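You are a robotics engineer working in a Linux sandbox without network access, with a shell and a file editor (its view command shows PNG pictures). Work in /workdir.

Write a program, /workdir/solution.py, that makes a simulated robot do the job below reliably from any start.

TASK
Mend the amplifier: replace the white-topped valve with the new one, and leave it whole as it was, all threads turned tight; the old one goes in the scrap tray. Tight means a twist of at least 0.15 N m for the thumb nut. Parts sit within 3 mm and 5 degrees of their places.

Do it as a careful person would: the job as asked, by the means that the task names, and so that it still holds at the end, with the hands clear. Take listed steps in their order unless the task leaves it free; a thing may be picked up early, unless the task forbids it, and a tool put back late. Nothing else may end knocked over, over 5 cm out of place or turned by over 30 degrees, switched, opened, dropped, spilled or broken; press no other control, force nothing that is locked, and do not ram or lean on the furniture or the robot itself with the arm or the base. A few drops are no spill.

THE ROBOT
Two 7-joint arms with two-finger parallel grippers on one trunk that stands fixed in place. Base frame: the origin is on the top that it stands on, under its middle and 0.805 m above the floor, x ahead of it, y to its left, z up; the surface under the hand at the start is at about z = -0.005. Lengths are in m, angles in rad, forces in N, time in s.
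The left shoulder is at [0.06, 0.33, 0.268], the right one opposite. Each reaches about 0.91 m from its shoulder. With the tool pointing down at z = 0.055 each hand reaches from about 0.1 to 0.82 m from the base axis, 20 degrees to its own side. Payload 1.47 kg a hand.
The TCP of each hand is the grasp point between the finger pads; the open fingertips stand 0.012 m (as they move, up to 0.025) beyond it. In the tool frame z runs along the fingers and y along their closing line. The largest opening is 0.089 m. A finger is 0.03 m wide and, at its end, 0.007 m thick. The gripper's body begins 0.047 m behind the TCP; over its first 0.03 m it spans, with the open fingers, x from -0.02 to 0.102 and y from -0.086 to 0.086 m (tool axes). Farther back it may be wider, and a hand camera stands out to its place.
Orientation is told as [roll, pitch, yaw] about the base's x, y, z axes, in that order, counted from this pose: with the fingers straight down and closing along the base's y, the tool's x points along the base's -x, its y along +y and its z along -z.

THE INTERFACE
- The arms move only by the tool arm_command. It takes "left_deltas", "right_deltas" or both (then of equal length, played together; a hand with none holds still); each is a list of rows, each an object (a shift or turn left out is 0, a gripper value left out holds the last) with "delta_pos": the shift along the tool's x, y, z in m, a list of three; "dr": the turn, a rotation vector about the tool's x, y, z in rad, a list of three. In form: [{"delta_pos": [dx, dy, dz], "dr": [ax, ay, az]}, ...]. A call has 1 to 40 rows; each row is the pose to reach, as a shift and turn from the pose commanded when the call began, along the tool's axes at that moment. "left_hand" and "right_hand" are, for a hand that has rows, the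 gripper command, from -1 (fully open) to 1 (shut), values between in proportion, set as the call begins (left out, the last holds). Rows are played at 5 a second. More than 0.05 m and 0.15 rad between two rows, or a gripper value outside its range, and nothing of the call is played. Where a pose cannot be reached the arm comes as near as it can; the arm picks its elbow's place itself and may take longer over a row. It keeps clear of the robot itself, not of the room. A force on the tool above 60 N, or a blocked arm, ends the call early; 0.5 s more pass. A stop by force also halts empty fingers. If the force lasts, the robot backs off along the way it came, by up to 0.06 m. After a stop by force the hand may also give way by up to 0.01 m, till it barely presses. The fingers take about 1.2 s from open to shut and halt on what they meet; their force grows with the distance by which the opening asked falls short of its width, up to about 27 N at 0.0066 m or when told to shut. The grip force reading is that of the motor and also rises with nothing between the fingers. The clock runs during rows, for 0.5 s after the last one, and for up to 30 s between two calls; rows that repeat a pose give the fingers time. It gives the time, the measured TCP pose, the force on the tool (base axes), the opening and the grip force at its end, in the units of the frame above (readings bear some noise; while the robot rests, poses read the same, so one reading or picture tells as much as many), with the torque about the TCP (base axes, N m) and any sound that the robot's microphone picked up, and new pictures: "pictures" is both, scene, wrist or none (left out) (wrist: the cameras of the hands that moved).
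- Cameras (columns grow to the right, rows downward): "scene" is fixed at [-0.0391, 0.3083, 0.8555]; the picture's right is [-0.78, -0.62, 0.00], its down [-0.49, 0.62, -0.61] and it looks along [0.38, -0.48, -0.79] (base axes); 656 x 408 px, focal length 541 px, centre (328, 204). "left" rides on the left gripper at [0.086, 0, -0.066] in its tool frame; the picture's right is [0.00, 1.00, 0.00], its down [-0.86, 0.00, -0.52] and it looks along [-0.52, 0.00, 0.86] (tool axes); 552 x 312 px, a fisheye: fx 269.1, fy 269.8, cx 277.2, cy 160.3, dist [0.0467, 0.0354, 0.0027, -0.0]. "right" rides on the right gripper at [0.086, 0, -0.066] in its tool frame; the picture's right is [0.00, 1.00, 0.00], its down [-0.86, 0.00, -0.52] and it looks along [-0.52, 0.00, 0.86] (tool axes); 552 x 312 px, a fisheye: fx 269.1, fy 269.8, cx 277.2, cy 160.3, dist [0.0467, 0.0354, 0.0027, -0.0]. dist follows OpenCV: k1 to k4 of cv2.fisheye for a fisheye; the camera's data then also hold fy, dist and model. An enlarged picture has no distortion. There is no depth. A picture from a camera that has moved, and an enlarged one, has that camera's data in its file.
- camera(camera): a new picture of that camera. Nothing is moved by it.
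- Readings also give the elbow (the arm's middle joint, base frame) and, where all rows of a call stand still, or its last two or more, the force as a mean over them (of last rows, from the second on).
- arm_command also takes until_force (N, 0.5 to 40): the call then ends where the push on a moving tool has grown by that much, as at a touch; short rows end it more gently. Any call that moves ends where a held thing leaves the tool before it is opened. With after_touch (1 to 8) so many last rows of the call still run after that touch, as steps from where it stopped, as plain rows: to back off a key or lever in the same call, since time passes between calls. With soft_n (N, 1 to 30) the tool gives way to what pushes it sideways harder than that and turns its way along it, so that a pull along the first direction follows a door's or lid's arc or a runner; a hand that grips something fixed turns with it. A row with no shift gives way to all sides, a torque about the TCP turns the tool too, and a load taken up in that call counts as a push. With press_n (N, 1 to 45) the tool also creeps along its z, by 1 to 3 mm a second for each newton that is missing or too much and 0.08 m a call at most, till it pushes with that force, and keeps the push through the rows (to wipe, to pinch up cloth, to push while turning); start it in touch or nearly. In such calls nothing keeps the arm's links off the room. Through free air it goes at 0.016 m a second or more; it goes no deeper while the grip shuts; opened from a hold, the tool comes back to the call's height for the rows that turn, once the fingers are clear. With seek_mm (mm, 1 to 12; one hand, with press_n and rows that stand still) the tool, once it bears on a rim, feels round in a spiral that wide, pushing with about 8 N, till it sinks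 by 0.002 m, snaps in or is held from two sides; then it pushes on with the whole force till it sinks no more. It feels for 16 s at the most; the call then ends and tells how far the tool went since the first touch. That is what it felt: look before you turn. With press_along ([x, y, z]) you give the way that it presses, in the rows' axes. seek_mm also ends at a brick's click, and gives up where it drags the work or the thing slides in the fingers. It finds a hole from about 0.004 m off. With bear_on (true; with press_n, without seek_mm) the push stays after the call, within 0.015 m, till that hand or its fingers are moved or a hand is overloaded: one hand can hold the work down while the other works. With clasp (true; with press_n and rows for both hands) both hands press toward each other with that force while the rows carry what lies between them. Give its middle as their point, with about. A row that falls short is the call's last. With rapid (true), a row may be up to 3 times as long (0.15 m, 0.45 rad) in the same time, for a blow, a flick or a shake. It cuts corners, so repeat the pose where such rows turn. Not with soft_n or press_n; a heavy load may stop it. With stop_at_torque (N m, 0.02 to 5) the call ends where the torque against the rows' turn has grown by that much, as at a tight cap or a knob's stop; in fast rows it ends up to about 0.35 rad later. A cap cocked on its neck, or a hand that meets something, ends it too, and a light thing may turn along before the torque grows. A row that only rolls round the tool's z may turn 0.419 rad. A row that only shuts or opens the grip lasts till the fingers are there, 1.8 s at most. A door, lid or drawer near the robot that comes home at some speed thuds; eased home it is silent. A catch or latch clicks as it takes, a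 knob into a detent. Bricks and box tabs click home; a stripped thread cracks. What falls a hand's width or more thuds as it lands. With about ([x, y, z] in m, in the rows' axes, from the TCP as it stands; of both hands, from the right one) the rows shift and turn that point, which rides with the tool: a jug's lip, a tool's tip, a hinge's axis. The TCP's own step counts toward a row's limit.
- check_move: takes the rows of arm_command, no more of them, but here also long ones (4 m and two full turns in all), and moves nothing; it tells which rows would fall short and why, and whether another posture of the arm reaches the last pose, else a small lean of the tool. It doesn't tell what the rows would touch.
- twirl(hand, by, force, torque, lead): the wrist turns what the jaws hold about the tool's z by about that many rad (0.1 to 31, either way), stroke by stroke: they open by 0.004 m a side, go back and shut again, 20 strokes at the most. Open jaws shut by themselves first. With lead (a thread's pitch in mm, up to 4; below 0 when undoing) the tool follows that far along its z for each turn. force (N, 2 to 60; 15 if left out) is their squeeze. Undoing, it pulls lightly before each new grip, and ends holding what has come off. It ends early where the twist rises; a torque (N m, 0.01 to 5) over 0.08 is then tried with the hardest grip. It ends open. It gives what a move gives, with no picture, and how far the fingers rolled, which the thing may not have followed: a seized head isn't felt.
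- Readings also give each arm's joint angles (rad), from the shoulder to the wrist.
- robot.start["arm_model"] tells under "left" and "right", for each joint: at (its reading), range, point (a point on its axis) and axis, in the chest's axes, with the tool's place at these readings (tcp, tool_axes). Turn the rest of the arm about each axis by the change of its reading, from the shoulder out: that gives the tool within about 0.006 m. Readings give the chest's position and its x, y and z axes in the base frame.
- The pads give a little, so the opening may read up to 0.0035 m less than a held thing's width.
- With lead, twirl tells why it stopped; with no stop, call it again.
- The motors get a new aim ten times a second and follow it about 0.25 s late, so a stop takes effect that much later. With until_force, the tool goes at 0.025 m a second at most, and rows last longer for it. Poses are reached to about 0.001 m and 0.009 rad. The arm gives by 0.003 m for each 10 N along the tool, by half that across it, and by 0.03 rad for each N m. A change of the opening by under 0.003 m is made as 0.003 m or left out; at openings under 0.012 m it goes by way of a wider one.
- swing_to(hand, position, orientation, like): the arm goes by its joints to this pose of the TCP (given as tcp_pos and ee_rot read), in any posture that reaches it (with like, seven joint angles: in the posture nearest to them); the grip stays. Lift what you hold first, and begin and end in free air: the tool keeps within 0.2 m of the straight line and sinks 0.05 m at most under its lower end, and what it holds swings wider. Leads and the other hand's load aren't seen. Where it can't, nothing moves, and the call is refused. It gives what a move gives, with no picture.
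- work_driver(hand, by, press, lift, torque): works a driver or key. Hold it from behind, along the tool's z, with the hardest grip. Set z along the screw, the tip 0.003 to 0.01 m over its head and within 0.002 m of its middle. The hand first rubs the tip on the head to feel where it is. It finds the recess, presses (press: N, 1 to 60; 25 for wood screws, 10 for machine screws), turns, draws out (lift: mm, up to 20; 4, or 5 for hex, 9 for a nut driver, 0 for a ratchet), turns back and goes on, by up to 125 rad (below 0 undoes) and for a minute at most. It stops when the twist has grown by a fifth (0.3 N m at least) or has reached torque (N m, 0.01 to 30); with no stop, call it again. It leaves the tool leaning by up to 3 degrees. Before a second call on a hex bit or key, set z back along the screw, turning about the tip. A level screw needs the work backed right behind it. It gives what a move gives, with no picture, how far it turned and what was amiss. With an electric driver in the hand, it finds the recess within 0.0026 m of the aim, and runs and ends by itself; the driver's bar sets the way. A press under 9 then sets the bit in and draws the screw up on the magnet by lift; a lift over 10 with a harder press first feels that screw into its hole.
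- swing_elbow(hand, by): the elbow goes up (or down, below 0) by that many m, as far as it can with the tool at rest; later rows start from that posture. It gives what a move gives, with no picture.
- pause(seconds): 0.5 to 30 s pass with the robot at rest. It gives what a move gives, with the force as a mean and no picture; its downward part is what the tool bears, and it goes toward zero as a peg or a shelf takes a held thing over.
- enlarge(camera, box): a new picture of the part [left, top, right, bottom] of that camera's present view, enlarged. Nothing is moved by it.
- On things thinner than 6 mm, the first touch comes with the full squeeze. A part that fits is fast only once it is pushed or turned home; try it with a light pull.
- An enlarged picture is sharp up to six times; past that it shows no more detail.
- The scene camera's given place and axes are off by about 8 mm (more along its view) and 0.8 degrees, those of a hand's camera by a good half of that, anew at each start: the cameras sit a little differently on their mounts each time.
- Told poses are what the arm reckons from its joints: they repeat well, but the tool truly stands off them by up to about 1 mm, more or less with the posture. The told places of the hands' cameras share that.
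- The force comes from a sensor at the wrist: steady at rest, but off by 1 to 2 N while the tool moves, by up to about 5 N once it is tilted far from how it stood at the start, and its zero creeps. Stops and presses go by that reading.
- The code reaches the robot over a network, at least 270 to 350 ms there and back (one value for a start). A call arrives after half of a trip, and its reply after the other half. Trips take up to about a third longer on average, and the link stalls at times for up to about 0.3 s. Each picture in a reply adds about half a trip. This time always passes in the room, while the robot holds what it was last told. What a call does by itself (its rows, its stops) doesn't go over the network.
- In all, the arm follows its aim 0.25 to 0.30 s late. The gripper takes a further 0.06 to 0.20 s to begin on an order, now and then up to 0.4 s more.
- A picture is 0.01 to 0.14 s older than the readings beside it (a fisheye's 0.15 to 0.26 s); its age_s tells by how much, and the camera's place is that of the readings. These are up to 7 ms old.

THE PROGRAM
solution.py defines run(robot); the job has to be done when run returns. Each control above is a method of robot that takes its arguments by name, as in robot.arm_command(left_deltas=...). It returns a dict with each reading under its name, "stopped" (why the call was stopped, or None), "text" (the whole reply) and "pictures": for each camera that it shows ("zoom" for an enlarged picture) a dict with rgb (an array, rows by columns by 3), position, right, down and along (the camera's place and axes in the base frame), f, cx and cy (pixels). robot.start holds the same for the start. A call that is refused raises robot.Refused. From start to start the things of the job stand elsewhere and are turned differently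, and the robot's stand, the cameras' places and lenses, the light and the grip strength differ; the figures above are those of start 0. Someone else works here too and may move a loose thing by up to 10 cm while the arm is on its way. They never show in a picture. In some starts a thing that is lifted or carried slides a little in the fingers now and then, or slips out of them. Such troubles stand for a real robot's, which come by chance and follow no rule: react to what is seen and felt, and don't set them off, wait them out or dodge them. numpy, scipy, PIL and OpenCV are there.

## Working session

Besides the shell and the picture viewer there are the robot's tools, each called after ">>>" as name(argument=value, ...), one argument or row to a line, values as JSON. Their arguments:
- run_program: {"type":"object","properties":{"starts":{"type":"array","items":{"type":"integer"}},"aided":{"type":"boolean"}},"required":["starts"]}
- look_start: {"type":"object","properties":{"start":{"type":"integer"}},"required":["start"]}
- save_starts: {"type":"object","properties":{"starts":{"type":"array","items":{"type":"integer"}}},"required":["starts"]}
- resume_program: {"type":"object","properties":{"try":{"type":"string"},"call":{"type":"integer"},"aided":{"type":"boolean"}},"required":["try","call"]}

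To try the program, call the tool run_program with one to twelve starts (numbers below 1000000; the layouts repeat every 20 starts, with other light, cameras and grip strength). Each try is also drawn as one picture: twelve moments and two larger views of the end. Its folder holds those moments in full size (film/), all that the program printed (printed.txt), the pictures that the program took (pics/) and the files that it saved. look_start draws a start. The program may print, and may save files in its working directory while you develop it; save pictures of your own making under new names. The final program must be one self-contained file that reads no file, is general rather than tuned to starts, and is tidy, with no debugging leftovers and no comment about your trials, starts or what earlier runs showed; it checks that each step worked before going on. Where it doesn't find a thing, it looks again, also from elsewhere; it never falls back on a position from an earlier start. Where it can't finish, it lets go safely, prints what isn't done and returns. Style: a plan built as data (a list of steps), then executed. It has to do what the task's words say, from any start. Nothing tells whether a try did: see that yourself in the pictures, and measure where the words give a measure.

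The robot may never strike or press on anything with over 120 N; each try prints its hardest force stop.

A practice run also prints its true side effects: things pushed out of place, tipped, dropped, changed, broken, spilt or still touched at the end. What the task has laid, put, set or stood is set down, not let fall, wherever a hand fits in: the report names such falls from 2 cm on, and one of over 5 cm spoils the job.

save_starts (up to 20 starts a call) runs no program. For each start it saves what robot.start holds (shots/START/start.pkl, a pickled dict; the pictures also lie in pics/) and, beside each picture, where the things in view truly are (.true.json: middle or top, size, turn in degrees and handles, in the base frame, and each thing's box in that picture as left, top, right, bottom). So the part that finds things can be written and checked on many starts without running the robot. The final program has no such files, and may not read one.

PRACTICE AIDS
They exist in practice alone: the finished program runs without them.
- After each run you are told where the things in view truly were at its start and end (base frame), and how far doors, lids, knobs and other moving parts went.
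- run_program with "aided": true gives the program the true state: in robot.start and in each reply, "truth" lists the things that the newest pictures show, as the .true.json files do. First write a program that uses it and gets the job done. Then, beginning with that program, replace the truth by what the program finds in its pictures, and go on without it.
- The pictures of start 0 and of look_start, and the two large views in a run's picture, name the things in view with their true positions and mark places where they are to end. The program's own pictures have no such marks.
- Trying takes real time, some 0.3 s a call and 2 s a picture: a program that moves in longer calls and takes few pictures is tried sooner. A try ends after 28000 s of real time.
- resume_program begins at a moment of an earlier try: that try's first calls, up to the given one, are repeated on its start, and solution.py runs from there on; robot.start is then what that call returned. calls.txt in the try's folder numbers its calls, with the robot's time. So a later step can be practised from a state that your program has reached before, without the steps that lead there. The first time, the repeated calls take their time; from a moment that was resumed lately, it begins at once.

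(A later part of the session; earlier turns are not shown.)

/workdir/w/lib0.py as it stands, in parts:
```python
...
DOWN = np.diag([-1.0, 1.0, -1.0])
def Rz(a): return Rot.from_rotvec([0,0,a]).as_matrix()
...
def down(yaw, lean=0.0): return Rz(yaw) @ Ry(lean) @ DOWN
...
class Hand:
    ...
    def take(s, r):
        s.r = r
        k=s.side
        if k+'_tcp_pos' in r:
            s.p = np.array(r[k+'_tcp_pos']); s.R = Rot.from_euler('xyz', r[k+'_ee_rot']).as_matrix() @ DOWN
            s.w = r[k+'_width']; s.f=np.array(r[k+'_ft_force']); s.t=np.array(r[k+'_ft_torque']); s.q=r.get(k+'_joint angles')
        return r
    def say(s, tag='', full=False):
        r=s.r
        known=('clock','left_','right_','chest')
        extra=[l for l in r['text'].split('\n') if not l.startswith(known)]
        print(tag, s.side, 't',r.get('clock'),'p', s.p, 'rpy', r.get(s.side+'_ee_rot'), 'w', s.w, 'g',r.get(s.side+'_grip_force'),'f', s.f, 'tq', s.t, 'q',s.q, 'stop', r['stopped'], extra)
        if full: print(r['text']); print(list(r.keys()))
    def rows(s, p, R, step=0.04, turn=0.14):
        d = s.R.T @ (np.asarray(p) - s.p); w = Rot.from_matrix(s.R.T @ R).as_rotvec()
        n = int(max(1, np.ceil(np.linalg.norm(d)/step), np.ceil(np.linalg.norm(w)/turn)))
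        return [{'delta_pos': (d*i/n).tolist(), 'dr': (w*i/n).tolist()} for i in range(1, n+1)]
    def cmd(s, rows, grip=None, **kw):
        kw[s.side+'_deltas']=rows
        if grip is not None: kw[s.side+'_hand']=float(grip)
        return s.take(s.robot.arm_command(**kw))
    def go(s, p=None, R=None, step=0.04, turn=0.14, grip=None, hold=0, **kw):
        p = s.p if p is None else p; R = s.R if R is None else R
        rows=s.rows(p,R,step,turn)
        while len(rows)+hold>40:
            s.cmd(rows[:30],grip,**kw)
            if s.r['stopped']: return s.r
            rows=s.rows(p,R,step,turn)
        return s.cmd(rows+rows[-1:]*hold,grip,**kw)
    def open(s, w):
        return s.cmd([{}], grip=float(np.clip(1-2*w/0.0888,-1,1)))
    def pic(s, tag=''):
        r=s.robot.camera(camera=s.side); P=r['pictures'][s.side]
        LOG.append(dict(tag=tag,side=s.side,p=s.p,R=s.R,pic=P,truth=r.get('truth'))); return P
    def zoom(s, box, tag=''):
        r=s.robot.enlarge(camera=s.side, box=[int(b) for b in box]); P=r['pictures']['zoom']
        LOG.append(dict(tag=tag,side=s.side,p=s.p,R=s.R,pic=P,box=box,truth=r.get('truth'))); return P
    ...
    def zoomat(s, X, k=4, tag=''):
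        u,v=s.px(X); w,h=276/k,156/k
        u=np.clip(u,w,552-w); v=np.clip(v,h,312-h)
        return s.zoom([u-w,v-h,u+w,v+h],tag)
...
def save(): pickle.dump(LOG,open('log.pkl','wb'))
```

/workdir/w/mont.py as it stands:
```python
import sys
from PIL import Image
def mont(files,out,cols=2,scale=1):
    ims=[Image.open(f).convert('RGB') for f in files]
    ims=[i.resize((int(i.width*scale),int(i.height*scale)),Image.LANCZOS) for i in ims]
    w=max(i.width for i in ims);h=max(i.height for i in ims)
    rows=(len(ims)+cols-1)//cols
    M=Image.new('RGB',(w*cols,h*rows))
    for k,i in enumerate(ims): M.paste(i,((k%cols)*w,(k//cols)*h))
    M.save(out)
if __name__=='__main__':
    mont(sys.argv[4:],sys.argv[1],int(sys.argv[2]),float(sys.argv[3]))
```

```bash
cd /workdir; d=runs/004_start0; ls $d $d/pics | tr '\n' ' '; head -c 3800 $d/printed.txt; python3 w/mont.py w/a.png 4 0.9 $(ls $d/pics/*.png | tail -n +4)
```

```text
runs/004_start0: calls.txt film film.png log.pkl pics printed.txt solution.py  runs/004_start0/pics: 000_left.json 000_left.png 000_right.json 000_right.png 000_scene.json 000_scene.png 003_left.json 003_left.png 009_left.json 009_left.png 010_zoom.json 010_zoom.png 011_zoom.json 011_zoom.png 012_zoom.json 012_zoom.png 015_left.json 015_left.png 017_left.json 017_left.png 020_left.json 020_left.png 022_left.json 022_left.png 023_zoom.json 023_zoom.png 027_right.json 027_right.png 029_right.json 029_right.png 030_zoom.json 030_zoom.png [{'name': 'valve cage', 'centre': [0.309, 0.062, 0.092], 'size': [0.194, 0.054, 0.091], 'yaw': -90.0, 'tilt': 0, 'foot_top_z': [0.047, 0.138]}, {'name': 'preamp valve', 'centre': [0.309, 0.106, 0.076], 'size': [0.021, 0.021, 0.056], 'yaw': -90.0, 'tilt': 0, 'foot_top_z': [0.048, 0.104]}, {'name': 'mains valve', 'centre':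 [0.308, 0.018, 0.08], 'size': [0.021, 0.021, 0.065], 'yaw': -90.0, 'tilt': 0, 'foot_top_z': [0.048, 0.113]}, {'name': 'new valve', 'centre': [0.182, 0.006, 0.014], 'size': [0.021, 0.021, 0.07], 'yaw': -73.0, 'tilt': 90, 'foot_top_z': [0.001, 0.027]}, {'name': 'thumb nut', 'cen
park right t 1.8 p [ 0.2498 -0.25    0.2996] rpy [0.002, -0.002, 0.0] w 0.0888 g 0.1 f [-0.1 -0.2  0.2] tq [ 0.04 -0.01  0.  ] q [0.956, -1.056, -0.318, 2.555, -0.276, 1.616, -2.358] stop None ["right joints allow a turn about the tool's z of: [5.585, -2.269]"]
clock: 1.8
left_tcp_pos: [0.3582, 0.1576, 0.4014]
left_ee_rot: [0.0, 0.0, 0.0]
left_ft_force: [0.0, 0.1, 0.3]
left_ft_torque: [-0.01, -0.01, 0.0]
left_width: 0.0888
left_grip_force: 0.0
left_joint angles: [0.979, -0.449, -0.328, 1.946, -0.14, 1.623, -2.468]
left_elbow: [0.0279, 0.4078, 0.5542]
right_tcp_pos: [0.2498, -0.25, 0.2996]
right_ee_rot: [0.002, -0.002, 0.0]
right_ft_force: [-0.1, -0.2, 0.2]
right_ft_torque: [0.04, -0.01, 0.0]
right_width: 0.0888
right_grip_force: 0.1
right_joint angles: [0.956, -1.056, -0.318, 2.555, -0.276, 1.616, -2.358]
right_elbow: [-0.0589, -0.5279, 0.4559]
right joints allow a turn about the tool's z of: [5.585, -2.269]
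chest position: [0.0001, 0.0001, 0.268]
chest axes: [[1.0, 0.0, 0.0], [0.0, 1.0, 0.0], [0.0, 0.0, 1.0]]
['stopped', 'text', 'clock', 'left_tcp_pos', 'left_ee_rot', 'left_ft_force', 'left_ft_torque', 'left_width', 'left_grip_force', 'left_joint angles', 'left_elbow', 'right_tcp_pos', 'right_ee_rot', 'right_ft_force', 'right_ft_torque', 'right_width', 'right_grip_force', 'right_joint angles', 'right_elbow', "right joints allow a turn about the tool's z of", 'chest position', 'chest axes', 'truth', 'pictures']
 left t 3.4 p [0.2993 0.0617 0.2999] rpy [0.002, 0.0, 0.0] w 0.0888 g 0.0 f [ 0.1  0.  -0.1] tq [-0.02  0.03 -0.01] q [1.044, -0.41, -0.166, 2.229, -0.07, 1.321, -2.234] stop None ["left joints allow a turn about the tool's z of: [0.873, -6.283]"]
 left t 5.7 p [0.3096 0.1445 0.2046] rpy [-0.002, 0.002, 0.0] w 0.0888 g 0.1 f [ 0.2  0.1 -0.1] tq [-0.02  0.03  0.  ] q [0.948, -0.552, -0.281, 2.597, -0.162, 1.084, -2.36] stop None ["left joints allow a turn about the tool's z of: [1.571, -6.283]"]
fix left t 6.8 p [0.309  0.1433 0.2047] rpy [0.0, 0.0, 0.0] w 0.0888 g 0.0 f [ 0.  -0.1  0.1] tq [0.03 0.01 0.  ] q [0.948, -0.55, -0.278, 2.595, -0.162, 1.086, -2.356] stop None ["left joints allow a turn about the tool's z of: [1.571, -6.283]"]
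fix left t 8.0 p [0.3091 0.1448 0.206 ] rpy [0.0, 0.0, 0.0] w 0.0888 g 0.0 f [-0.3  0.1  0.1] tq [ 0.01 -0.05  0.  ] q [0.946, -0.555, -0.279, 2.595, -0.164, 1.089, -2.358] stop None ["left joints allow a turn about the tool's z of: [1.745, -6.283]"]
fix left t 9.1 p [0.309  0.1433 0.2048] rpy [0.0, 0.0, 0.0] w 0.0888 g 0.0 f [ 0.  -0.2  0.2] tq [ 0.04 -0.01  0.01] q [0.948, -0.55, -0.278, 2.595, -0.162, 1.086, -2.356] stop None ["left joints allow a turn about the tool's z of: [1.571, -6.283]"]
{'position': array([0.2222, 0.1422, 0.2699]), 'right': array([0.0008, 1.    , 0.0002]), 'down': array([ 0.8562, -0.0008,  0.5167]), 'along': array([ 0.5167, -0.0002, -0.8562]), 'f': 1043.6, 'cx': 272.5, 'cy': 216.5, 'age_s': 0.201} (552, 552, 3)
{'position': array([0.2222, 0.1422, 0.2699]), 'right': array([0.0008, 1.    , 0.0002]), 'down': array([ 0.8562, -0.0008,  0.5167]), 'along': array([ 0.5167, -0.0002, -0.8562]), 'f': 173.4, 'cx': 277.9, 'cy': 281.1, 'age_s': 0.196} (552, 552, 3)
{'position': array([0.222
```

View /workdir/w/a.png

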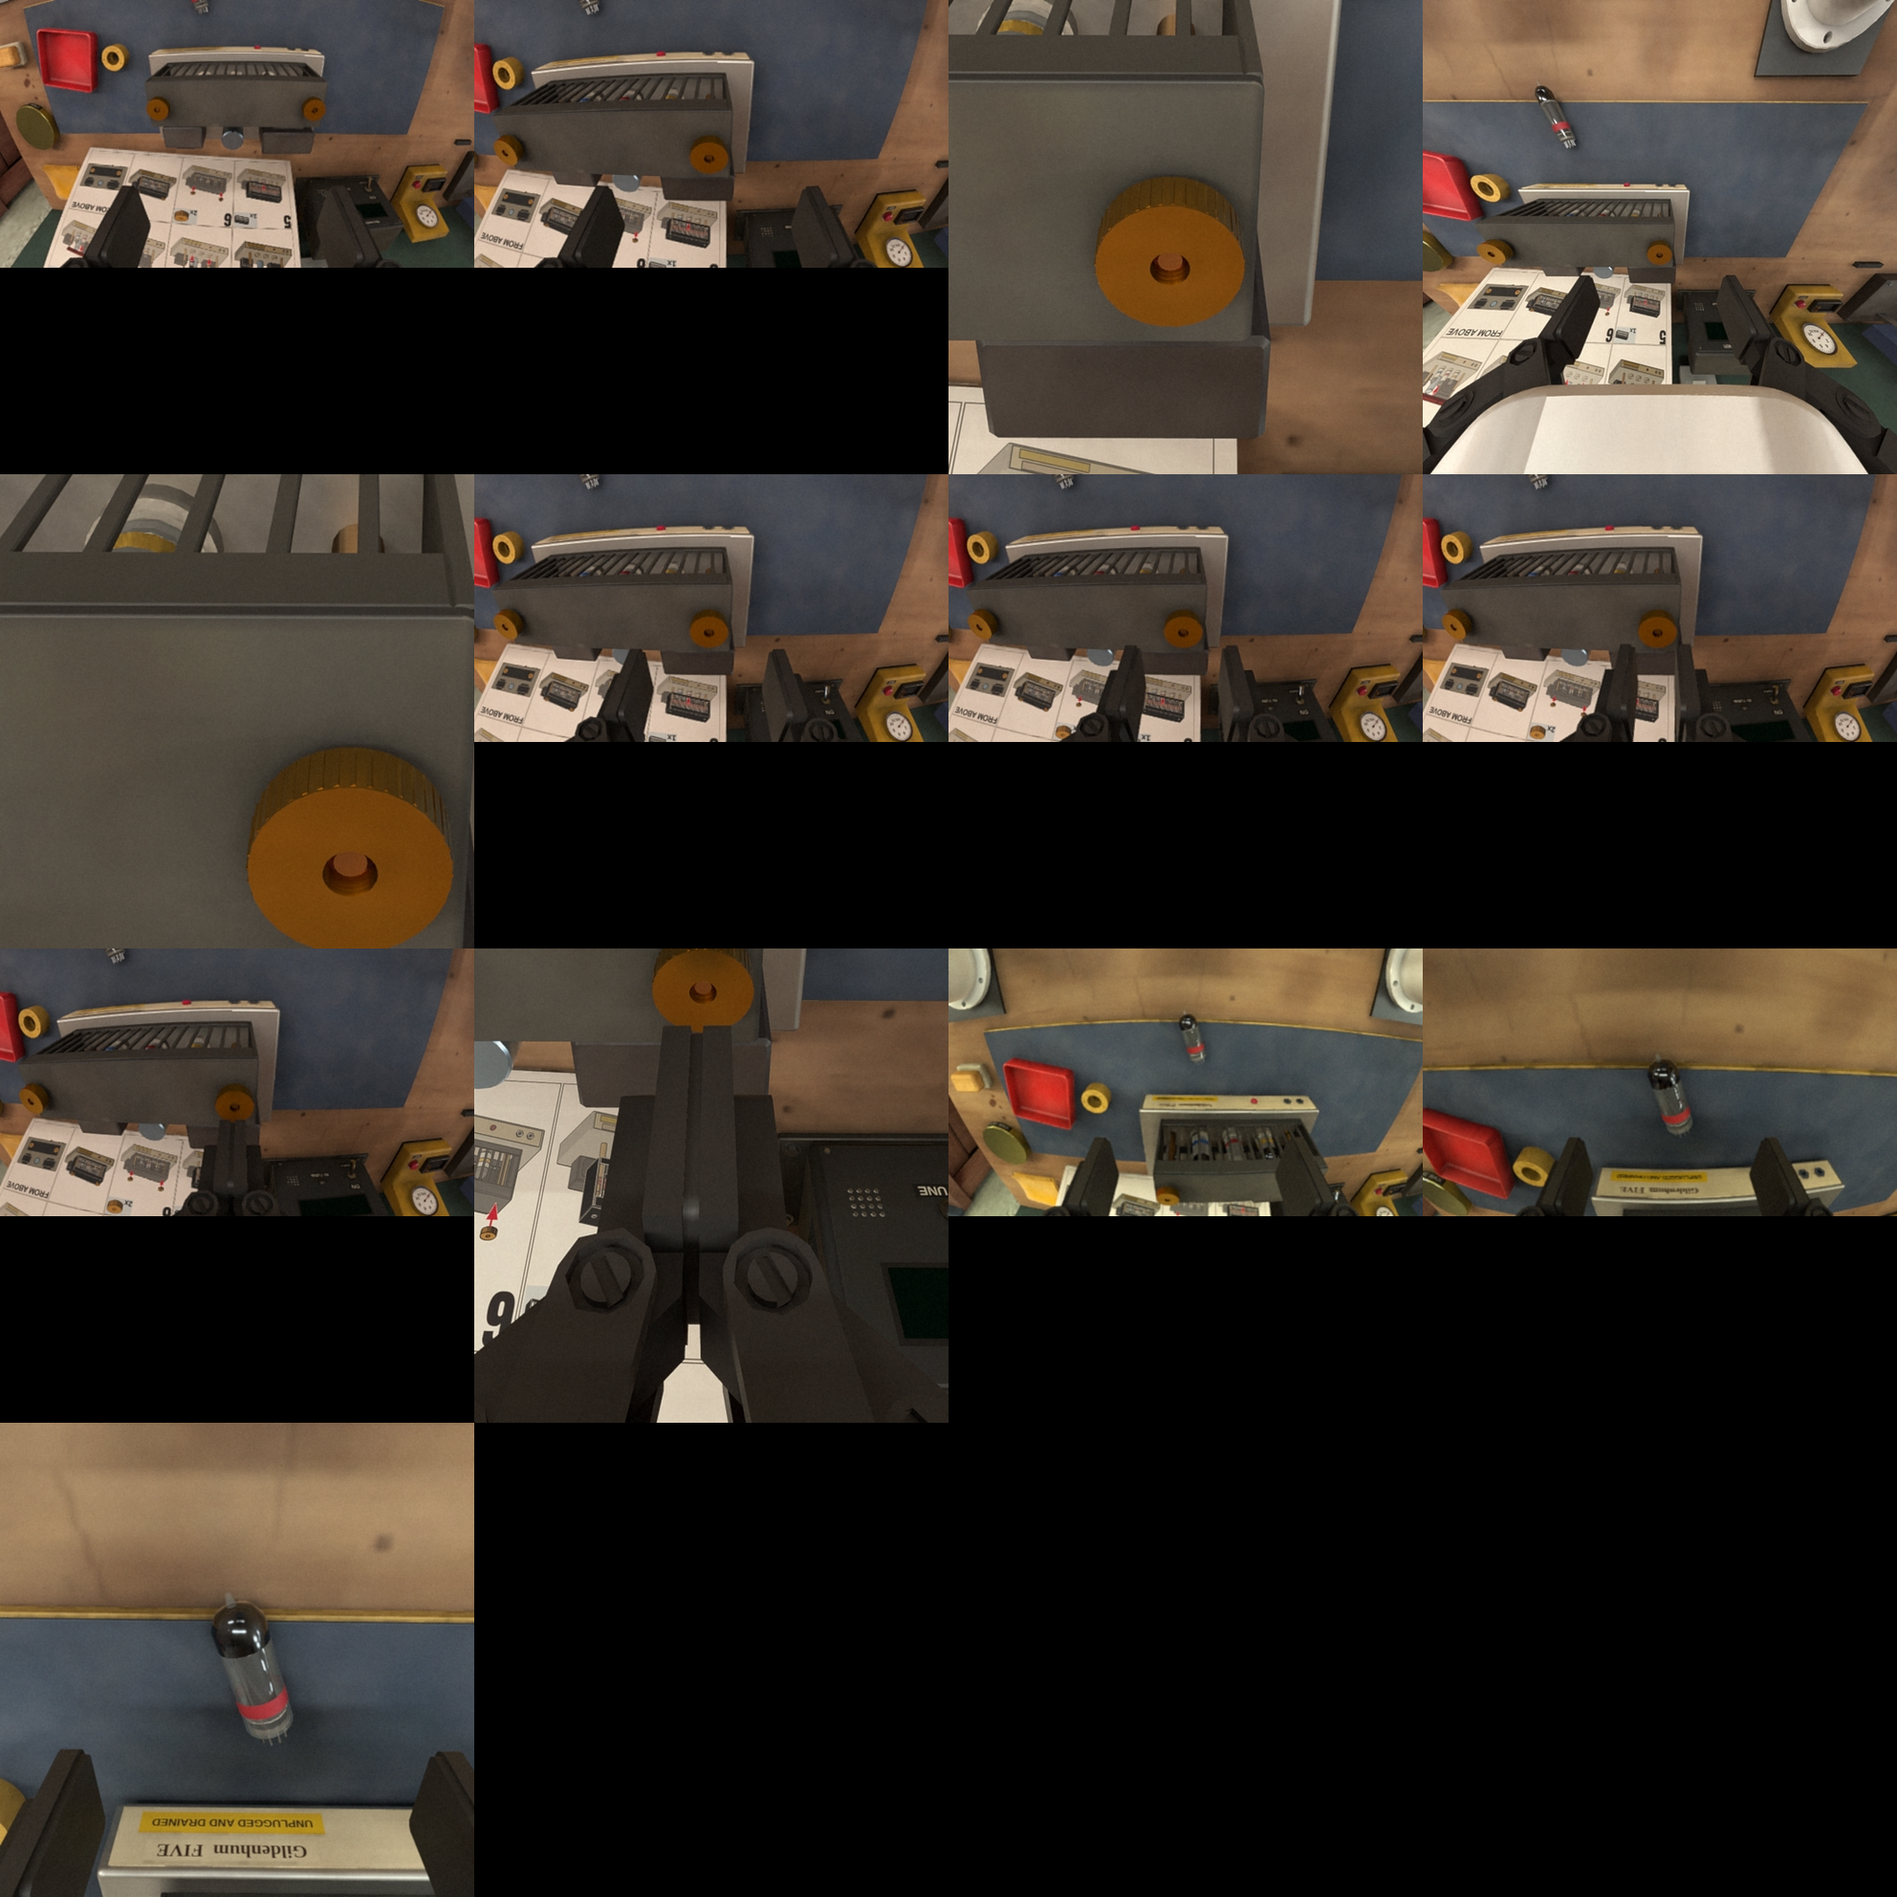

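```bash
cd /workdir; cat >> w/lib0.py <<'E'
def tr(robot,names,cam='scene'):
    t=robot.camera(camera=cam).get('truth') or []
    out=[x for x in t if any(n in x['name'] for n in names)]
    for x in out: print('   T',x['name'],x.get('centre'),x.get('size'),x.get('yaw'),x.get('tilt'),x.get('foot_top_z'))
    return out
E
sed -i "s/known=('clock','left_','right_','chest')/known=('clock','left_','right_','chest','left joints allow','right joints allow')/" w/lib0.py
cat > w/e1.py <<'E'
def run(robot):
    L,Rr=Hand(robot,'left'),Hand(robot,'right')
    Rr.go([0.25,-0.25,0.30],down(0))
    n=np.array([0.309,0.144,0.145])
    L.go(n+[0,0,0.06],down(0),grip=0); L.say()
    for i in range(3):
        L.take(robot.pause(seconds=0.5)); print('pause',L.p)
    for i in range(4):
        L.cmd([{}]); print('zero',L.p)
    for d in [0.0002]*6+[-0.0002]*6+[0.001,-0.001,0.001,-0.001]:
        L.cmd([{'delta_pos':[0,d,0]}]); a=L.p; L.take(robot.pause(seconds=0.5)); print('step',d,a,L.p)
    L.go([0.309,0.144,0.166],down(0),step=0.01,hold=2); L.say()
    L.open(0); L.say('grip'); L.pic()
    for i in range(8):
        L.take(robot.twirl(hand='left',by=-6.28,lead=-1.0,force=25,**({'torque':0.6} if i==0 else {}))); L.say('twirl')
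        tr(robot,['nut'],'left')
        if L.w<0.025: break
    save()
E
cat w/lib0.py w/e1.py > solution.py
```

```text
(no output)
```

>>> run_program(
  starts=[0],
  aided=true,
)

```text
start 0: the program ran to its end; ended at 258 s after 56 calls; force stops 0; side effects: va nut0 is still touched; picture: runs/005_start0/film.png
truly, at the start (base frame, m): valve cage middle [0.309, 0.062, 0.092], turned -90.0 degrees; preamp valve middle [0.309, 0.106, 0.076], turned -90.0 degrees; mains valve middle [0.308, 0.018, 0.08], turned -90.0 degrees; new valve middle [0.182, 0.006, 0.014], turned -73.0 degrees; thumb nut middle [0.309, 0.144, 0.145], turned 70.0 degrees; thumb nut middle [0.308, -0.02, 0.144], turned -90.0 degrees; white-topped valve middle [0.309, 0.062, 0.083], turned -90.0 degrees; scrap tray top [0.266, -0.227, 0.008], turned 77.0 degrees; fret file middle [0.563, 0.024, 0.482], turned -83.0 degrees; guitar slide middle [0.575, 0.181, 0.505], turned -91.0 degrees; amplifier middle [0.339, 0.062, 0.076], turned -90.0 degrees; amplifier leaflet middle [0.543, -0.048, 0.138], turned -94.0 degrees; amplifier board middle [0.293, 0.052, 0.009], turned -90.0 degrees; scrap tray middle [0.266, -0.227, 0.016], turned 77.0 degrees; bench tuner switch middle [0.518, 0.335, 0.039], turned to -0.0 degrees (shut 0.0, open 50.0)
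truly, at the end (base frame, m): valve cage middle [0.309, 0.062, 0.092], turned -90.0 degrees; preamp valve middle [0.309, 0.106, 0.076], turned -90.0 degrees; mains valve middle [0.308, 0.018, 0.08], turned -90.0 degrees; new valve middle [0.182, 0.006, 0.014], turned -73.0 degrees; thumb nut middle [0.309, 0.144, 0.155], turned 57.0 degrees; thumb nut middle [0.308, -0.02, 0.144], turned -90.0 degrees; white-topped valve middle [0.309, 0.062, 0.083], turned -90.0 degrees; scrap tray top [0.266, -0.227, 0.008], turned 77.0 degrees; amplifier middle [0.339, 0.062, 0.076], turned -90.0 degrees; amplifier board middle [0.293, 0.052, 0.009], turned -90.0 degrees; scrap tray middle [0.266, -0.227, 0.016], turned 77.0 degrees; amplifier leaflet middle [0.543, -0.048, 0.138], turned -94.0 degrees; bench tuner switch middle [0.518, 0.335, 0.039], turned to -0.0 degrees (shut 0.0, open 50.0); felt polishing block middle [0.24, -0.378, 0.013], turned -90.0 degrees; open wax tin middle [0.4, -0.379, 0.005], turned 90.0 degrees; fret file middle [0.563, 0.024, 0.482], turned -83.0 degrees
truly, parts that move: bench tuner switch turns from 0 (shut) to 50 (open) degrees: -0 at the start, -0 to -0 on the way, -0 at the end
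-0.178, 0.953, -2.354] stop None []
twirl left t 79.8 p [0.3092 0.1438 0.1677] rpy [-0.005, -0.002, 3.138] w 0.0328 g 0.1 f [-0.2  0.3  0.3] tq [-0.03 -0.03  0.01] q [0.346, -0.492, 0.29, 2.667, 0.162, 0.96, 0.506] stop None ['fingers rolled: -6.283', 'strokes: 3']
   T thumb nut [0.309, 0.144, 0.146] [0.023, 0.023, 0.013] 69.0 0 [0.139, 0.152]
   T thumb nut [0.308, -0.02, 0.144] [0.023, 0.023, 0.013] -90.0 0 [0.138, 0.151]
twirl left t 117.5 p [0.3093 0.1435 0.1688] rpy [-0.012, -0.005, 3.136] w 0.0328 g 0.0 f [-0.1  0.2 -0.2] tq [-0.03  0.    0.01] q [0.265, -0.499, 0.368, 2.656, 0.201, 0.977, 0.471] stop None ['fingers rolled: -6.283', 'strokes: 4']
   T thumb nut [0.309, 0.144, 0.147] [0.023, 0.023, 0.013] 68.0 0 [0.14, 0.153]
   T thumb nut [0.308, -0.02, 0.144] [0.023, 0.023, 0.013] -90.0 0 [0.138, 0.151]
twirl left t 156.3 p [0.3094 0.1435 0.1696] rpy [-0.011, -0.011, 3.133] w 0.0328 g 0.0 f [-0.1  0.1 -0.1] tq [-0.01 -0.02  0.01] q [0.262, -0.499, 0.37, 2.653, 0.206, 0.983, 0.463] stop None ['fingers rolled: -6.283', 'strokes: 4']
   T thumb nut [0.309, 0.144, 0.148] [0.023, 0.023, 0.013] 67.0 0 [0.141, 0.154]
   T thumb nut [0.308, -0.02, 0.144] [0.023, 0.023, 0.013] -90.0 0 [0.138, 0.151]
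twirl left t 195.8 p [0.3094 0.1437 0.1703] rpy [-0.007, -0.01, 3.134] w 0.0328 g 0.2 f [-0.1  0.5  0.1] tq [-0.09  0.    0.02] q [0.248, -0.503, 0.379, 2.653, 0.215, 0.986, 0.454] stop None ['fingers rolled: -6.283', 'strokes: 4']
   T thumb nut [0.309, 0.144, 0.149] [0.023, 0.023, 0.013] 67.0 0 [0.142, 0.155]
   T thumb nut [0.308, -0.02, 0.144] [0.023, 0.023, 0.013] -90.0 0 [0.138, 0.151]
twirl left t 233.8 p [0.3089 0.1435 0.171 ] rpy [-0.023, -0.01, 3.131] w 0.0328 g 0.0 f [-0.2  0.2 -0.2] tq [-0.04 -0.02  0.02] q [0.267, -0.496, 0.37, 2.644, 0.19, 0.995, 0.476] stop None ['fingers rolled: -6.283', 'strokes: 4']
   T thumb nut [0.309, 0.144, 0.15] [0.023, 0.023, 0.013] 67.0 0 [0.143, 0.156]
   T thumb nut [0.308, -0.02, 0.144] [0.023, 0.023, 0.013] -90.0 0 [0.138, 0.151]
twirl left t 257.3 p [0.3099 0.1432 0.1765] rpy [0.012, 0.019, -0.185] w 0.0216 g 26.9 f [-0.1  0.4 -0.3] tq [-0.08 -0.02  0.01] q [-0.435, -0.841, 0.958, 2.587, 0.691, 1.241, 3.004] stop it has come off its thread and is still held ['fingers rolled: -6.109', 'strokes: 3', 'stopped: it has come off its thread and is still held']
   T thumb nut [0.309, 0.144, 0.155] [0.023, 0.023, 0.013] 57.0 3 [0.148, 0.162]
   T thumb nut [0.308, -0.02, 0.144] [0.023, 0.023, 0.013] -90.0 0 [0.138, 0.151]
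```

```bash
cd /workdir; d=$(ls -d runs/* | tail -1); cat $d/printed.txt | head -c 4500
```

```text
 left t 3.8 p [0.3086 0.1442 0.2047] rpy [0.0, 0.0, 0.0] w 0.0448 g 0.0 f [ 0.2  0.3 -0.1] tq [-0.03  0.03 -0.01] q [0.958, -0.555, -0.288, 2.599, -0.171, 1.087, -2.349] stop None []
pause [0.3088 0.1442 0.2049]
pause [0.3088 0.1442 0.2049]
pause [0.3088 0.1442 0.2049]
zero [0.3088 0.1442 0.2049]
zero [0.3088 0.1442 0.2049]
zero [0.3088 0.1442 0.2049]
zero [0.3088 0.1442 0.2049]
step 0.0002 [0.3088 0.1442 0.2049] [0.3088 0.1442 0.2049]
step 0.0002 [0.3088 0.1442 0.2049] [0.3088 0.1442 0.2049]
step 0.0002 [0.3088 0.1442 0.2049] [0.3088 0.1442 0.2049]
step 0.0002 [0.3088 0.1442 0.2049] [0.3088 0.1442 0.2049]
step 0.0002 [0.3092 0.1456 0.2049] [0.3092 0.1456 0.2049]
step 0.0002 [0.3091 0.1456 0.2049] [0.3091 0.1456 0.2049]
step -0.0002 [0.3092 0.1456 0.2049] [0.3092 0.1456 0.2049]
step -0.0002 [0.3091 0.1456 0.2049] [0.3091 0.1456 0.2049]
step -0.0002 [0.3089 0.1443 0.205 ] [0.3089 0.1443 0.205 ]
step -0.0002 [0.3089 0.1443 0.205 ] [0.3089 0.1443 0.205 ]
step -0.0002 [0.3089 0.1443 0.205 ] [0.3089 0.1443 0.205 ]
step -0.0002 [0.3089 0.1443 0.205 ] [0.3089 0.1443 0.205 ]
step 0.001 [0.3089 0.145  0.2048] [0.3089 0.1456 0.2048]
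step -0.001 [0.3088 0.1442 0.2047] [0.3088 0.1443 0.2047]
step 0.001 [0.309  0.1449 0.2049] [0.3089 0.1456 0.2047]
step -0.001 [0.3088 0.1443 0.2047] [0.3088 0.1444 0.2046]
 left t 52.9 p [0.309  0.1443 0.1665] rpy [0.0, 0.0, 0.0] w 0.0448 g 0.1 f [-0.3  0.4 -0.1] tq [-0.05 -0.04  0.01] q [0.955, -0.499, -0.307, 2.674, -0.178, 0.953, -2.354] stop None []
grip left t 54.8 p [0.3089 0.1439 0.1666] rpy [-0.002, 0.0, 0.0] w 0.0216 g 26.8 f [-0.5 -1.2  0.1] tq [-0.06 -0.02  0.01] q [0.956, -0.499, -0.307, 2.674, -0.178, 0.953, -2.354] stop None []
twirl left t 79.8 p [0.3092 0.1438 0.1677] rpy [-0.005, -0.002, 3.138] w 0.0328 g 0.1 f [-0.2  0.3  0.3] tq [-0.03 -0.03  0.01] q [0.346, -0.492, 0.29, 2.667, 0.162, 0.96, 0.506] stop None ['fingers rolled: -6.283', 'strokes: 3']
   T thumb nut [0.309, 0.144, 0.146] [0.023, 0.023, 0.013] 69.0 0 [0.139, 0.152]
   T thumb nut [0.308, -0.02, 0.144] [0.023, 0.023, 0.013] -90.0 0 [0.138, 0.151]
twirl left t 117.5 p [0.3093 0.1435 0.1688] rpy [-0.012, -0.005, 3.136] w 0.0328 g 0.0 f [-0.1  0.2 -0.2] tq [-0.03  0.    0.01] q [0.265, -0.499, 0.368, 2.656, 0.201, 0.977, 0.471] stop None ['fingers rolled: -6.283', 'strokes: 4']
   T thumb nut [0.309, 0.144, 0.147] [0.023, 0.023, 0.013] 68.0 0 [0.14, 0.153]
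   T thumb nut [0.308, -0.02, 0.144] [0.023, 0.023, 0.013] -90.0 0 [0.138, 0.151]
twirl left t 156.3 p [0.3094 0.1435 0.1696] rpy [-0.011, -0.011, 3.133] w 0.0328 g 0.0 f [-0.1  0.1 -0.1] tq [-0.01 -0.02  0.01] q [0.262, -0.499, 0.37, 2.653, 0.206, 0.983, 0.463] stop None ['fingers rolled: -6.283', 'strokes: 4']
   T thumb nut [0.309, 0.144, 0.148] [0.023, 0.023, 0.013] 67.0 0 [0.141, 0.154]
   T thumb nut [0.308, -0.02, 0.144] [0.023, 0.023, 0.013] -90.0 0 [0.138, 0.151]
twirl left t 195.8 p [0.3094 0.1437 0.1703] rpy [-0.007, -0.01, 3.134] w 0.0328 g 0.2 f [-0.1  0.5  0.1] tq [-0.09  0.    0.02] q [0.248, -0.503, 0.379, 2.653, 0.215, 0.986, 0.454] stop None ['fingers rolled: -6.283', 'strokes: 4']
   T thumb nut [0.309, 0.144, 0.149] [0.023, 0.023, 0.013] 67.0 0 [0.142, 0.155]
   T thumb nut [0.308, -0.02, 0.144] [0.023, 0.023, 0.013] -90.0 0 [0.138, 0.151]
twirl left t 233.8 p [0.3089 0.1435 0.171 ] rpy [-0.023, -0.01, 3.131] w 0.0328 g 0.0 f [-0.2  0.2 -0.2] tq [-0.04 -0.02  0.02] q [0.267, -0.496, 0.37, 2.644, 0.19, 0.995, 0.476] stop None ['fingers rolled: -6.283', 'strokes: 4']
   T thumb nut [0.309, 0.144, 0.15] [0.023, 0.023, 0.013] 67.0 0 [0.143, 0.156]
   T thumb nut [0.308, -0.02, 0.144] [0.023, 0.023, 0.013] -90.0 0 [0.138, 0.151]
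twirl left t 257.3 p [0.3099 0.1432 0.1765] rpy [0.012, 0.019, -0.185] w 0.0216 g 26.9 f [-0.1  0.4 -0.3] tq [-0.08 -0.02  0.01] q [-0.435, -0.841, 0.958, 2.587, 0.691, 1.241, 3.004] stop it has come off its thread and is still held ['fingers rolled: -6.109', 'strokes: 3', 'stopped: it has come off its thread and is still held']
   T thumb nut [0.309, 0.144, 0.155] [0.023, 0.023, 0.013] 57.0 3 [0.148, 0.162]
   T thumb nut [0.308, -0.02, 0.144] [0.023, 0.023, 0.013] -90.0 0 [0.138, 0.151]
```

```bash
cd /workdir; tail -3 runs/005_start0/calls.txt; cat > w/e1.py <<'E'
import time
def run(robot):
    L,Rr=Hand(robot,'left'),Hand(robot,'right')
    L.go(L.p+[0,0,0.04],step=0.01); L.go(R=down(0)); L.say('up')
    L.zoomat(L.p+[0,0,-0.025],3,'held')
    L.zoomat([0.309,0.144,0.142],5,'stud')
    L.go([0.215,0.20,0.21]); L.go([0.215,0.20,0.045]); L.say()
    L.go([0.215,0.20,0.02],step=0.002,until_force=3); L.say('set',True)
    L.open(0.04); L.go([0.215,0.20,0.09]); L.zoomat([0.215,0.20,0.01],4); L.go([0.215,0.20,0.22]); 
    c=np.array([0.3083,-0.020,0.166])
    L.go(c+[0,0,0.05],down(0)); L.go(c,down(0),step=0.01,hold=2); L.say()
    print(L.r["left joints allow a turn about the tool's z of"])
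    for i in range(12):
        L.open(0); L.say('grip')
        a=4.8; n=12
        L.cmd([{'dr':[0,0,-a*k/n],'delta_pos':[0,0,-0.001*a/6.283*k/n]} for k in range(1,n+1)]); L.say('turned')
        f0=L.f
        if i>=3:
            L.cmd([{'delta_pos':[0,0,-0.002]}]*3); L.say('pull')
            tr(robot,['nut'],'left')
            if L.f[2]>-1.5: break
            L.cmd([{'delta_pos':[0,0,0.002]}])
        L.open(0.034)
        L.cmd([{'dr':[0,0,a*k/n]} for k in range(1,n+1)]); L.say('back')
    save()
E
cat w/lib0.py w/e1.py > solution.py
```

```text
54 234.2 s camera
55 257.3 s twirl
56 257.7 s camera
```

>>> resume_program(
  try="005_start0",
  call=56,
  aided=true,
)

```text
start 0: the program did not end by itself; ended at 21990 s after 16713 calls; force stops 0; side effects: va nut0 is still touched; picture: runs/006_start0/film.png
truly, at the start (base frame, m): valve cage middle [0.309, 0.062, 0.092], turned -90.0 degrees; preamp valve middle [0.309, 0.106, 0.076], turned -90.0 degrees; mains valve middle [0.308, 0.018, 0.08], turned -90.0 degrees; new valve middle [0.182, 0.006, 0.014], turned -73.0 degrees; thumb nut middle [0.309, 0.144, 0.145], turned 70.0 degrees; thumb nut middle [0.308, -0.02, 0.144], turned -90.0 degrees; white-topped valve middle [0.309, 0.062, 0.083], turned -90.0 degrees; scrap tray top [0.266, -0.227, 0.008], turned 77.0 degrees; fret file middle [0.563, 0.024, 0.482], turned -83.0 degrees; guitar slide middle [0.575, 0.181, 0.505], turned -91.0 degrees; amplifier middle [0.339, 0.062, 0.076], turned -90.0 degrees; amplifier leaflet middle [0.543, -0.048, 0.138], turned -94.0 degrees; amplifier board middle [0.293, 0.052, 0.009], turned -90.0 degrees; scrap tray middle [0.266, -0.227, 0.016], turned 77.0 degrees; bench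 tuner switch middle [0.518, 0.335, 0.039], turned to -0.0 degrees (shut 0.0, open 50.0)
truly, at the end (base frame, m): keeper bar middle [0.309, 0.062, 0.119], turned -90.0 degrees; valve cage middle [0.309, 0.062, 0.092], turned -90.0 degrees; preamp valve middle [0.309, 0.106, 0.076], turned -90.0 degrees; mains valve middle [0.308, 0.018, 0.08], turned -90.0 degrees; new valve middle [0.182, 0.006, 0.014], turned -73.0 degrees; thumb nut middle [0.223, 0.196, 0.178], turned 68.0 degrees; thumb nut middle [0.308, -0.02, 0.144], turned -90.0 degrees; white-topped valve middle [0.309, 0.062, 0.083], turned -90.0 degrees; scrap tray top [0.266, -0.227, 0.008], turned 77.0 degrees; amplifier middle [0.339, 0.062, 0.076], turned -90.0 degrees; amplifier board middle [0.293, 0.052, 0.009], turned -90.0 degrees; scrap tray middle [0.266, -0.227, 0.016], turned 77.0 degrees; felt polishing block middle [0.24, -0.378, 0.013], turned -90.0 degrees; open wax tin middle [0.4, -0.379, 0.005], turned 90.0 degrees; bench tuner switch middle [0.518, 0.335, 0.039], turned to -0.0 degrees (shut 0.0, open 50.0); amplifier leaflet middle [0.543, -0.048, 0.138], turned -94.0 degrees
truly, parts that move: bench tuner switch turns from 0 (shut) to 50 (open) degrees: -0 at the start, -0 to -0 on the way, -0 at the end
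up left t 261.0 p [0.3099 0.1432 0.2166] rpy [0.0, 0.002, 0.005] w 0.0216 g 27.0 f [-0.3  0.1 -0.5] tq [-0.02 -0.04  0.  ] q [-0.639, -1.108, 0.955, 2.494, 0.819, 1.527, 3.023] stop None []
 left t 264.5 p [0.2243 0.1947 0.2075] rpy [0.0, 0.002, 0.003] w 0.0216 g 27.1 f [ 0.   0.6 -0.2] tq [-0.12  0.01  0.02] q [-0.529, -1.52, 0.764, 2.738, 0.791, 1.812, 2.901] stop None ["left hand out of reach, approached as far as the arm can: row 1 (row 1: the arm would meet the robot's body; short by 0.03 m and 0.0 rad)"]
```

```bash
cd /workdir; d=$(ls -d runs/* | tail -1); echo $d; cat $d/printed.txt | grep -v "^right\|^chest\|^left_" | head -c 7000
```

```text
runs/006_start0
up left t 261.0 p [0.3099 0.1432 0.2166] rpy [0.0, 0.002, 0.005] w 0.0216 g 27.0 f [-0.3  0.1 -0.5] tq [-0.02 -0.04  0.  ] q [-0.639, -1.108, 0.955, 2.494, 0.819, 1.527, 3.023] stop None []
 left t 264.5 p [0.2243 0.1947 0.2075] rpy [0.0, 0.002, 0.003] w 0.0216 g 27.1 f [ 0.   0.6 -0.2] tq [-0.12  0.01  0.02] q [-0.529, -1.52, 0.764, 2.738, 0.791, 1.812, 2.901] stop None ["left hand out of reach, approached as far as the arm can: row 1 (row 1: the arm would meet the robot's body; short by 0.03 m and 0.0 rad)"]
```

```bash
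cd /workdir; rm -rf runs/006_start0/pics runs/006_start0/film; python3 - <<'E'
s=open('w/lib0.py').read()
a=s.index("    def rows(s"); b=s.index("    def cmd(s")
s=s[:a]+s[b:]
a=s.index("    def go(s"); b=s.index("    def open(s")
s=s[:a]+'''    @property
    def yaw(s):
        sg=1 if s.side=='left' else -1
        est=sg*(s.q[6]+np.pi)+np.arctan2(s.p[1]-sg*0.33,s.p[0]-0.06)
        q=Rot.from_matrix(s.R@DOWN).as_quat(); y=2*np.arctan2(q[2],q[3])
        return est+(y-est+np.pi)%(2*np.pi)-np.pi
    def go(s, p=None, yaw=None, tilt=(0,0,0), step=0.04, turn=0.14, grip=None, hold=0, **kw):
        p = s.p if p is None else np.asarray(p,float); y0=s.yaw; yaw = y0 if yaw is None else yaw
        t0=Rot.from_matrix(s.R@DOWN@Rz(-y0)).as_rotvec(); t1=np.asarray(tilt,float); p0=s.p
        n=int(max(1,np.ceil(np.linalg.norm(p-p0)/step),np.ceil((abs(yaw-y0)+np.linalg.norm(t1-t0))/turn)))
        path=[(p0+(p-p0)*k/n, Rot.from_rotvec(t0+(t1-t0)*k/n).as_matrix()@Rz(y0+(yaw-y0)*k/n)@DOWN) for k in range(1,n+1)]
        path+=path[-1:]*hold
        pc,Rc=s.p,s.R
        m=40 if abs(yaw-y0)<2.5 else 20
        for i in range(0,len(path),m):
            part=path[i:i+m]
            s.cmd([{'delta_pos':(Rc.T@(a-pc)).tolist(),'dr':Rot.from_matrix(Rc.T@b).as_rotvec().tolist()} for a,b in part],grip,**kw)
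            pc,Rc=part[-1]
            if 'out of reach' in s.r['text']:
                s.say('REACH'); raise RuntimeError('reach')
            if s.r['stopped']: break
        return s.r
'''+s[b:]
s+='''
import time, traceback
class Guard:
    def __init__(s,robot,calls=400,secs=1200):
        s._r=robot; s._n=calls; s._t=time.time()+secs; s.start=robot.start; s.Refused=robot.Refused
    def __getattr__(s,name):
        s._n-=1
        if s._n<0 or time.time()>s._t: raise SystemError('budget')
        return getattr(s._r,name)
def run(robot):
    t=time.time()
    try: main(Guard(robot))
    except Exception: print(traceback.format_exc())
    save(); print('wall',time.time()-t)
'''
s=s.replace("[2] if","[2] if")
open('w/lib0.py','w').write(s)
E
cat > w/e1.py <<'E'
def undo(robot,L,c,dest):
    L.go(c+[0,0,0.05],0.2,grip=0.1); L.go(c,0.2,step=0.01,hold=2); L.say()
    for i in range(11):
        L.open(0)
        a=4.6; n=11
        L.cmd([{'dr':[0,0,-a*k/n],'delta_pos':[0,0,-0.001*a/6.283*k/n]} for k in range(1,n+1)]); L.say('turned')
        if i>=5:
            L.cmd([{'delta_pos':[0,0,-0.002]}]*3); L.say('pull')
            tr(robot,['nut'],'left')
            if L.f[2]>-1.5: break
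            L.cmd([{'delta_pos':[0,0,0.002]}])
        L.open(0.034)
        L.cmd([{'dr':[0,0,a*k/n]} for k in range(1,n+1)])
    else: raise RuntimeError('not off')
    L.go(L.p+[0,0,0.04],step=0.01); L.go(yaw=1.57); L.say('up')
    L.zoomat(L.p+[0,0,-0.025],3,'held')
    L.zoomat(c-[0,0,0.022],5,'stud')
    L.go(dest+[0.21]); L.go(dest+[0.045]); L.say()
    L.go(dest+[0.02],step=0.002,until_force=3); L.say('set')
    L.open(0.04); L.go(dest+[0.09]); L.zoomat(dest+[0.01],4); L.go(dest+[0.22])
def main(robot):
    L,Rr=Hand(robot,'left'),Hand(robot,'right')
    Rr.go([0.25,-0.25,0.30],0)
    undo(robot,L,np.array([0.309,0.144,0.166]),[0.20,0.12])
    undo(robot,L,np.array([0.3083,-0.020,0.166]),[0.20,0.07])
    L.go([0.3087,0.062,0.22],np.pi/2,grip=-1); L.pic('cage')
    L.go([0.3087,0.062,0.135],np.pi/2,step=0.02,hold=2); L.open(0); L.say('cage'); L.zoom([0,0,552,312])
E
cat w/lib0.py w/e1.py > solution.py
```

```text
(no output)
```

>>> run_program(
  starts=[0],
  aided=true,
)

```text
start 0: the program ran to its end; ended at 234 s after 117 calls; force stops 0; side effects: va cage is still touched; picture: runs/007_start0/film.png
truly, at the start (base frame, m): valve cage middle [0.309, 0.062, 0.092], turned -90.0 degrees; preamp valve middle [0.309, 0.106, 0.076], turned -90.0 degrees; mains valve middle [0.308, 0.018, 0.08], turned -90.0 degrees; new valve middle [0.182, 0.006, 0.014], turned -73.0 degrees; thumb nut middle [0.309, 0.144, 0.145], turned 70.0 degrees; thumb nut middle [0.308, -0.02, 0.144], turned -90.0 degrees; white-topped valve middle [0.309, 0.062, 0.083], turned -90.0 degrees; scrap tray top [0.266, -0.227, 0.008], turned 77.0 degrees; fret file middle [0.563, 0.024, 0.482], turned -83.0 degrees; guitar slide middle [0.575, 0.181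, 0.505], turned -91.0 degrees; amplifier middle [0.339, 0.062, 0.076], turned -90.0 degrees; amplifier leaflet middle [0.543, -0.048, 0.138], turned -94.0 degrees; amplifier board middle [0.293, 0.052, 0.009], turned -90.0 degrees; scrap tray middle [0.266, -0.227, 0.016], turned 77.0 degrees; bench tuner switch middle [0.518, 0.335, 0.039], turned to -0.0 degrees (shut 0.0, open 50.0)
truly, at the end (base frame, m): keeper bar middle [0.309, 0.062, 0.119], turned -90.0 degrees; valve cage middle [0.309, 0.062, 0.092], turned -90.0 degrees; mains valve middle [0.309, 0.018, 0.08], turned -90.0 degrees; new valve middle [0.183, 0.006, 0.014], turned -73.0 degrees; thumb nut middle [0.201, 0.12, 0.01], turned -166.0 degrees; thumb nut middle [0.2, 0.069, 0.01], turned -64.0 degrees; white-topped valve middle [0.309, 0.062, 0.083], turned -90.0 degrees; scrap tray top [0.266, -0.227, 0.008], turned 77.0 degrees; amplifier middle [0.339, 0.062, 0.076], turned -90.0 degrees; amplifier board middle [0.294, 0.052, 0.009], turned -90.0 degrees; amplifier leaflet middle [0.543, -0.048, 0.138], turned -94.0 degrees; scrap tray middle [0.266, -0.227, 0.016], turned 77.0 degrees; felt polishing block middle [0.24, -0.378, 0.013], turned -90.0 degrees; open wax tin middle [0.4, -0.379, 0.005], turned 90.0 degrees; cloths drawer middle [0.04, -0.126, -0.134], slid to 0.0504 (shut 0.0, open 0.336); fret file middle [0.563, 0.024, 0.482], turned -83.0 degrees
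truly, parts that move: bench tuner switch turns from 0 (shut) to 50 (open) degrees: -0 at the start, -0 to -0 on the way, -0 at the end; cloths drawer slides from 0 (shut) to 336 (open) mm: 50.4 at the start, 50.4 to 50.4 on the way, 50.4 at the end
] w 0.0232 g 27.3 f [-0.5 -3.7 -4.1] tq [-0.04  0.27 -0.01] q [0.405, -0.075, 0.541, 2.286, 0.054, 0.918, 2.571] stop None []
   T thumb nut [0.201, 0.12, 0.01] [0.023, 0.023, 0.013] -166.0 0 [0.004, 0.017]
   T thumb nut [0.308, -0.02, 0.149] [0.023, 0.023, 0.013] -45.0 0 [0.143, 0.156]
turned left t 189.5 p [ 0.3078 -0.0201  0.1716] rpy [0.002, -0.004, -1.48] w 0.0228 g 27.2 f [-2.4 -1.3 -0.1] tq [0.07 0.14 0.  ] q [0.386, -0.08, 0.562, 2.29, 0.054, 0.916, 2.573] stop None []
pull left t 190.9 p [ 0.3078 -0.02    0.1717] rpy [-0.002, -0.005, -1.48] w 0.0228 g 26.3 f [-0.6 -3.2 -4.4] tq [-0.02  0.25  0.02] q [0.384, -0.08, 0.56, 2.288, 0.058, 0.918, 2.571] stop None []
   T thumb nut [0.201, 0.12, 0.01] [0.023, 0.023, 0.013] -166.0 0 [0.004, 0.017]
   T thumb nut [0.308, -0.02, 0.15] [0.023, 0.023, 0.013] -142.0 0 [0.144, 0.157]
turned left t 203.5 p [ 0.3084 -0.0202  0.1728] rpy [0.002, -0.004, -1.484] w 0.022 g 26.6 f [-2.3 -1.5  0.1] tq [-0.13  0.04  0.02] q [0.377, -0.082, 0.569, 2.286, 0.056, 0.922, 2.569] stop None []
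pull left t 205.0 p [ 0.3082 -0.0201  0.1747] rpy [0.003, -0.002, -1.484] w 0.022 g 27.2 f [ 0.   0.4 -0.7] tq [-0.1   0.04  0.02] q [0.379, -0.084, 0.567, 2.283, 0.054, 0.927, 2.569] stop None []
   T thumb nut [0.201, 0.12, 0.01] [0.023, 0.023, 0.013] -166.0 0 [0.004, 0.017]
   T thumb nut [0.309, -0.019, 0.153] [0.023, 0.023, 0.013] 121.0 0 [0.147, 0.16]
up left t 213.9 p [ 0.308  -0.0196  0.215 ] rpy [0.003, -0.002, 1.571] w 0.022 g 27.5 f [-0.4  0.1 -0.2] tq [-0.01 -0.06  0.01] q [0.586, -0.126, 0.354, 2.21, 0.052, 1.054, -0.658] stop None []
 left t 218.5 p [0.1999 0.07   0.0457] rpy [0.0, 0.0, 1.573] w 0.022 g 27.1 f [-0.2  0.4 -0.5] tq [-0.07 -0.02  0.03] q [0.696, -0.197, 0.424, 2.864, 0.182, 0.463, -0.62] stop None []
set left t 221.1 p [0.2003 0.0694 0.0318] rpy [-0.002, 0.0, 1.573] w 0.022 g 27.4 f [0.1 0.5 0.4] tq [-0.08  0.02  0.02] q [0.677, -0.131, 0.436, 2.868, 0.143, 0.396, -0.592] stop stopped in row 9 (left hand): the force on the tool changed by as much as was asked; the commanded pose now lies on the row's line, as far along as the tool got ["stopped in row 9 (left hand): the force on the tool changed by as much as was asked; the commanded pose now lies on the row's line, as far along as the tool got"]
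cage left t 233.5 p [0.3089 0.0617 0.1353] rpy [0.002, 0.0, 1.571] w 0.054 g 26.0 f [-0.7  0.5  0.4] tq [-0.01 -0.05  0.05] q [0.604, -0.213, 0.218, 2.552, 0.065, 0.801, -0.799] stop None []
wall 305.98466753959656
```

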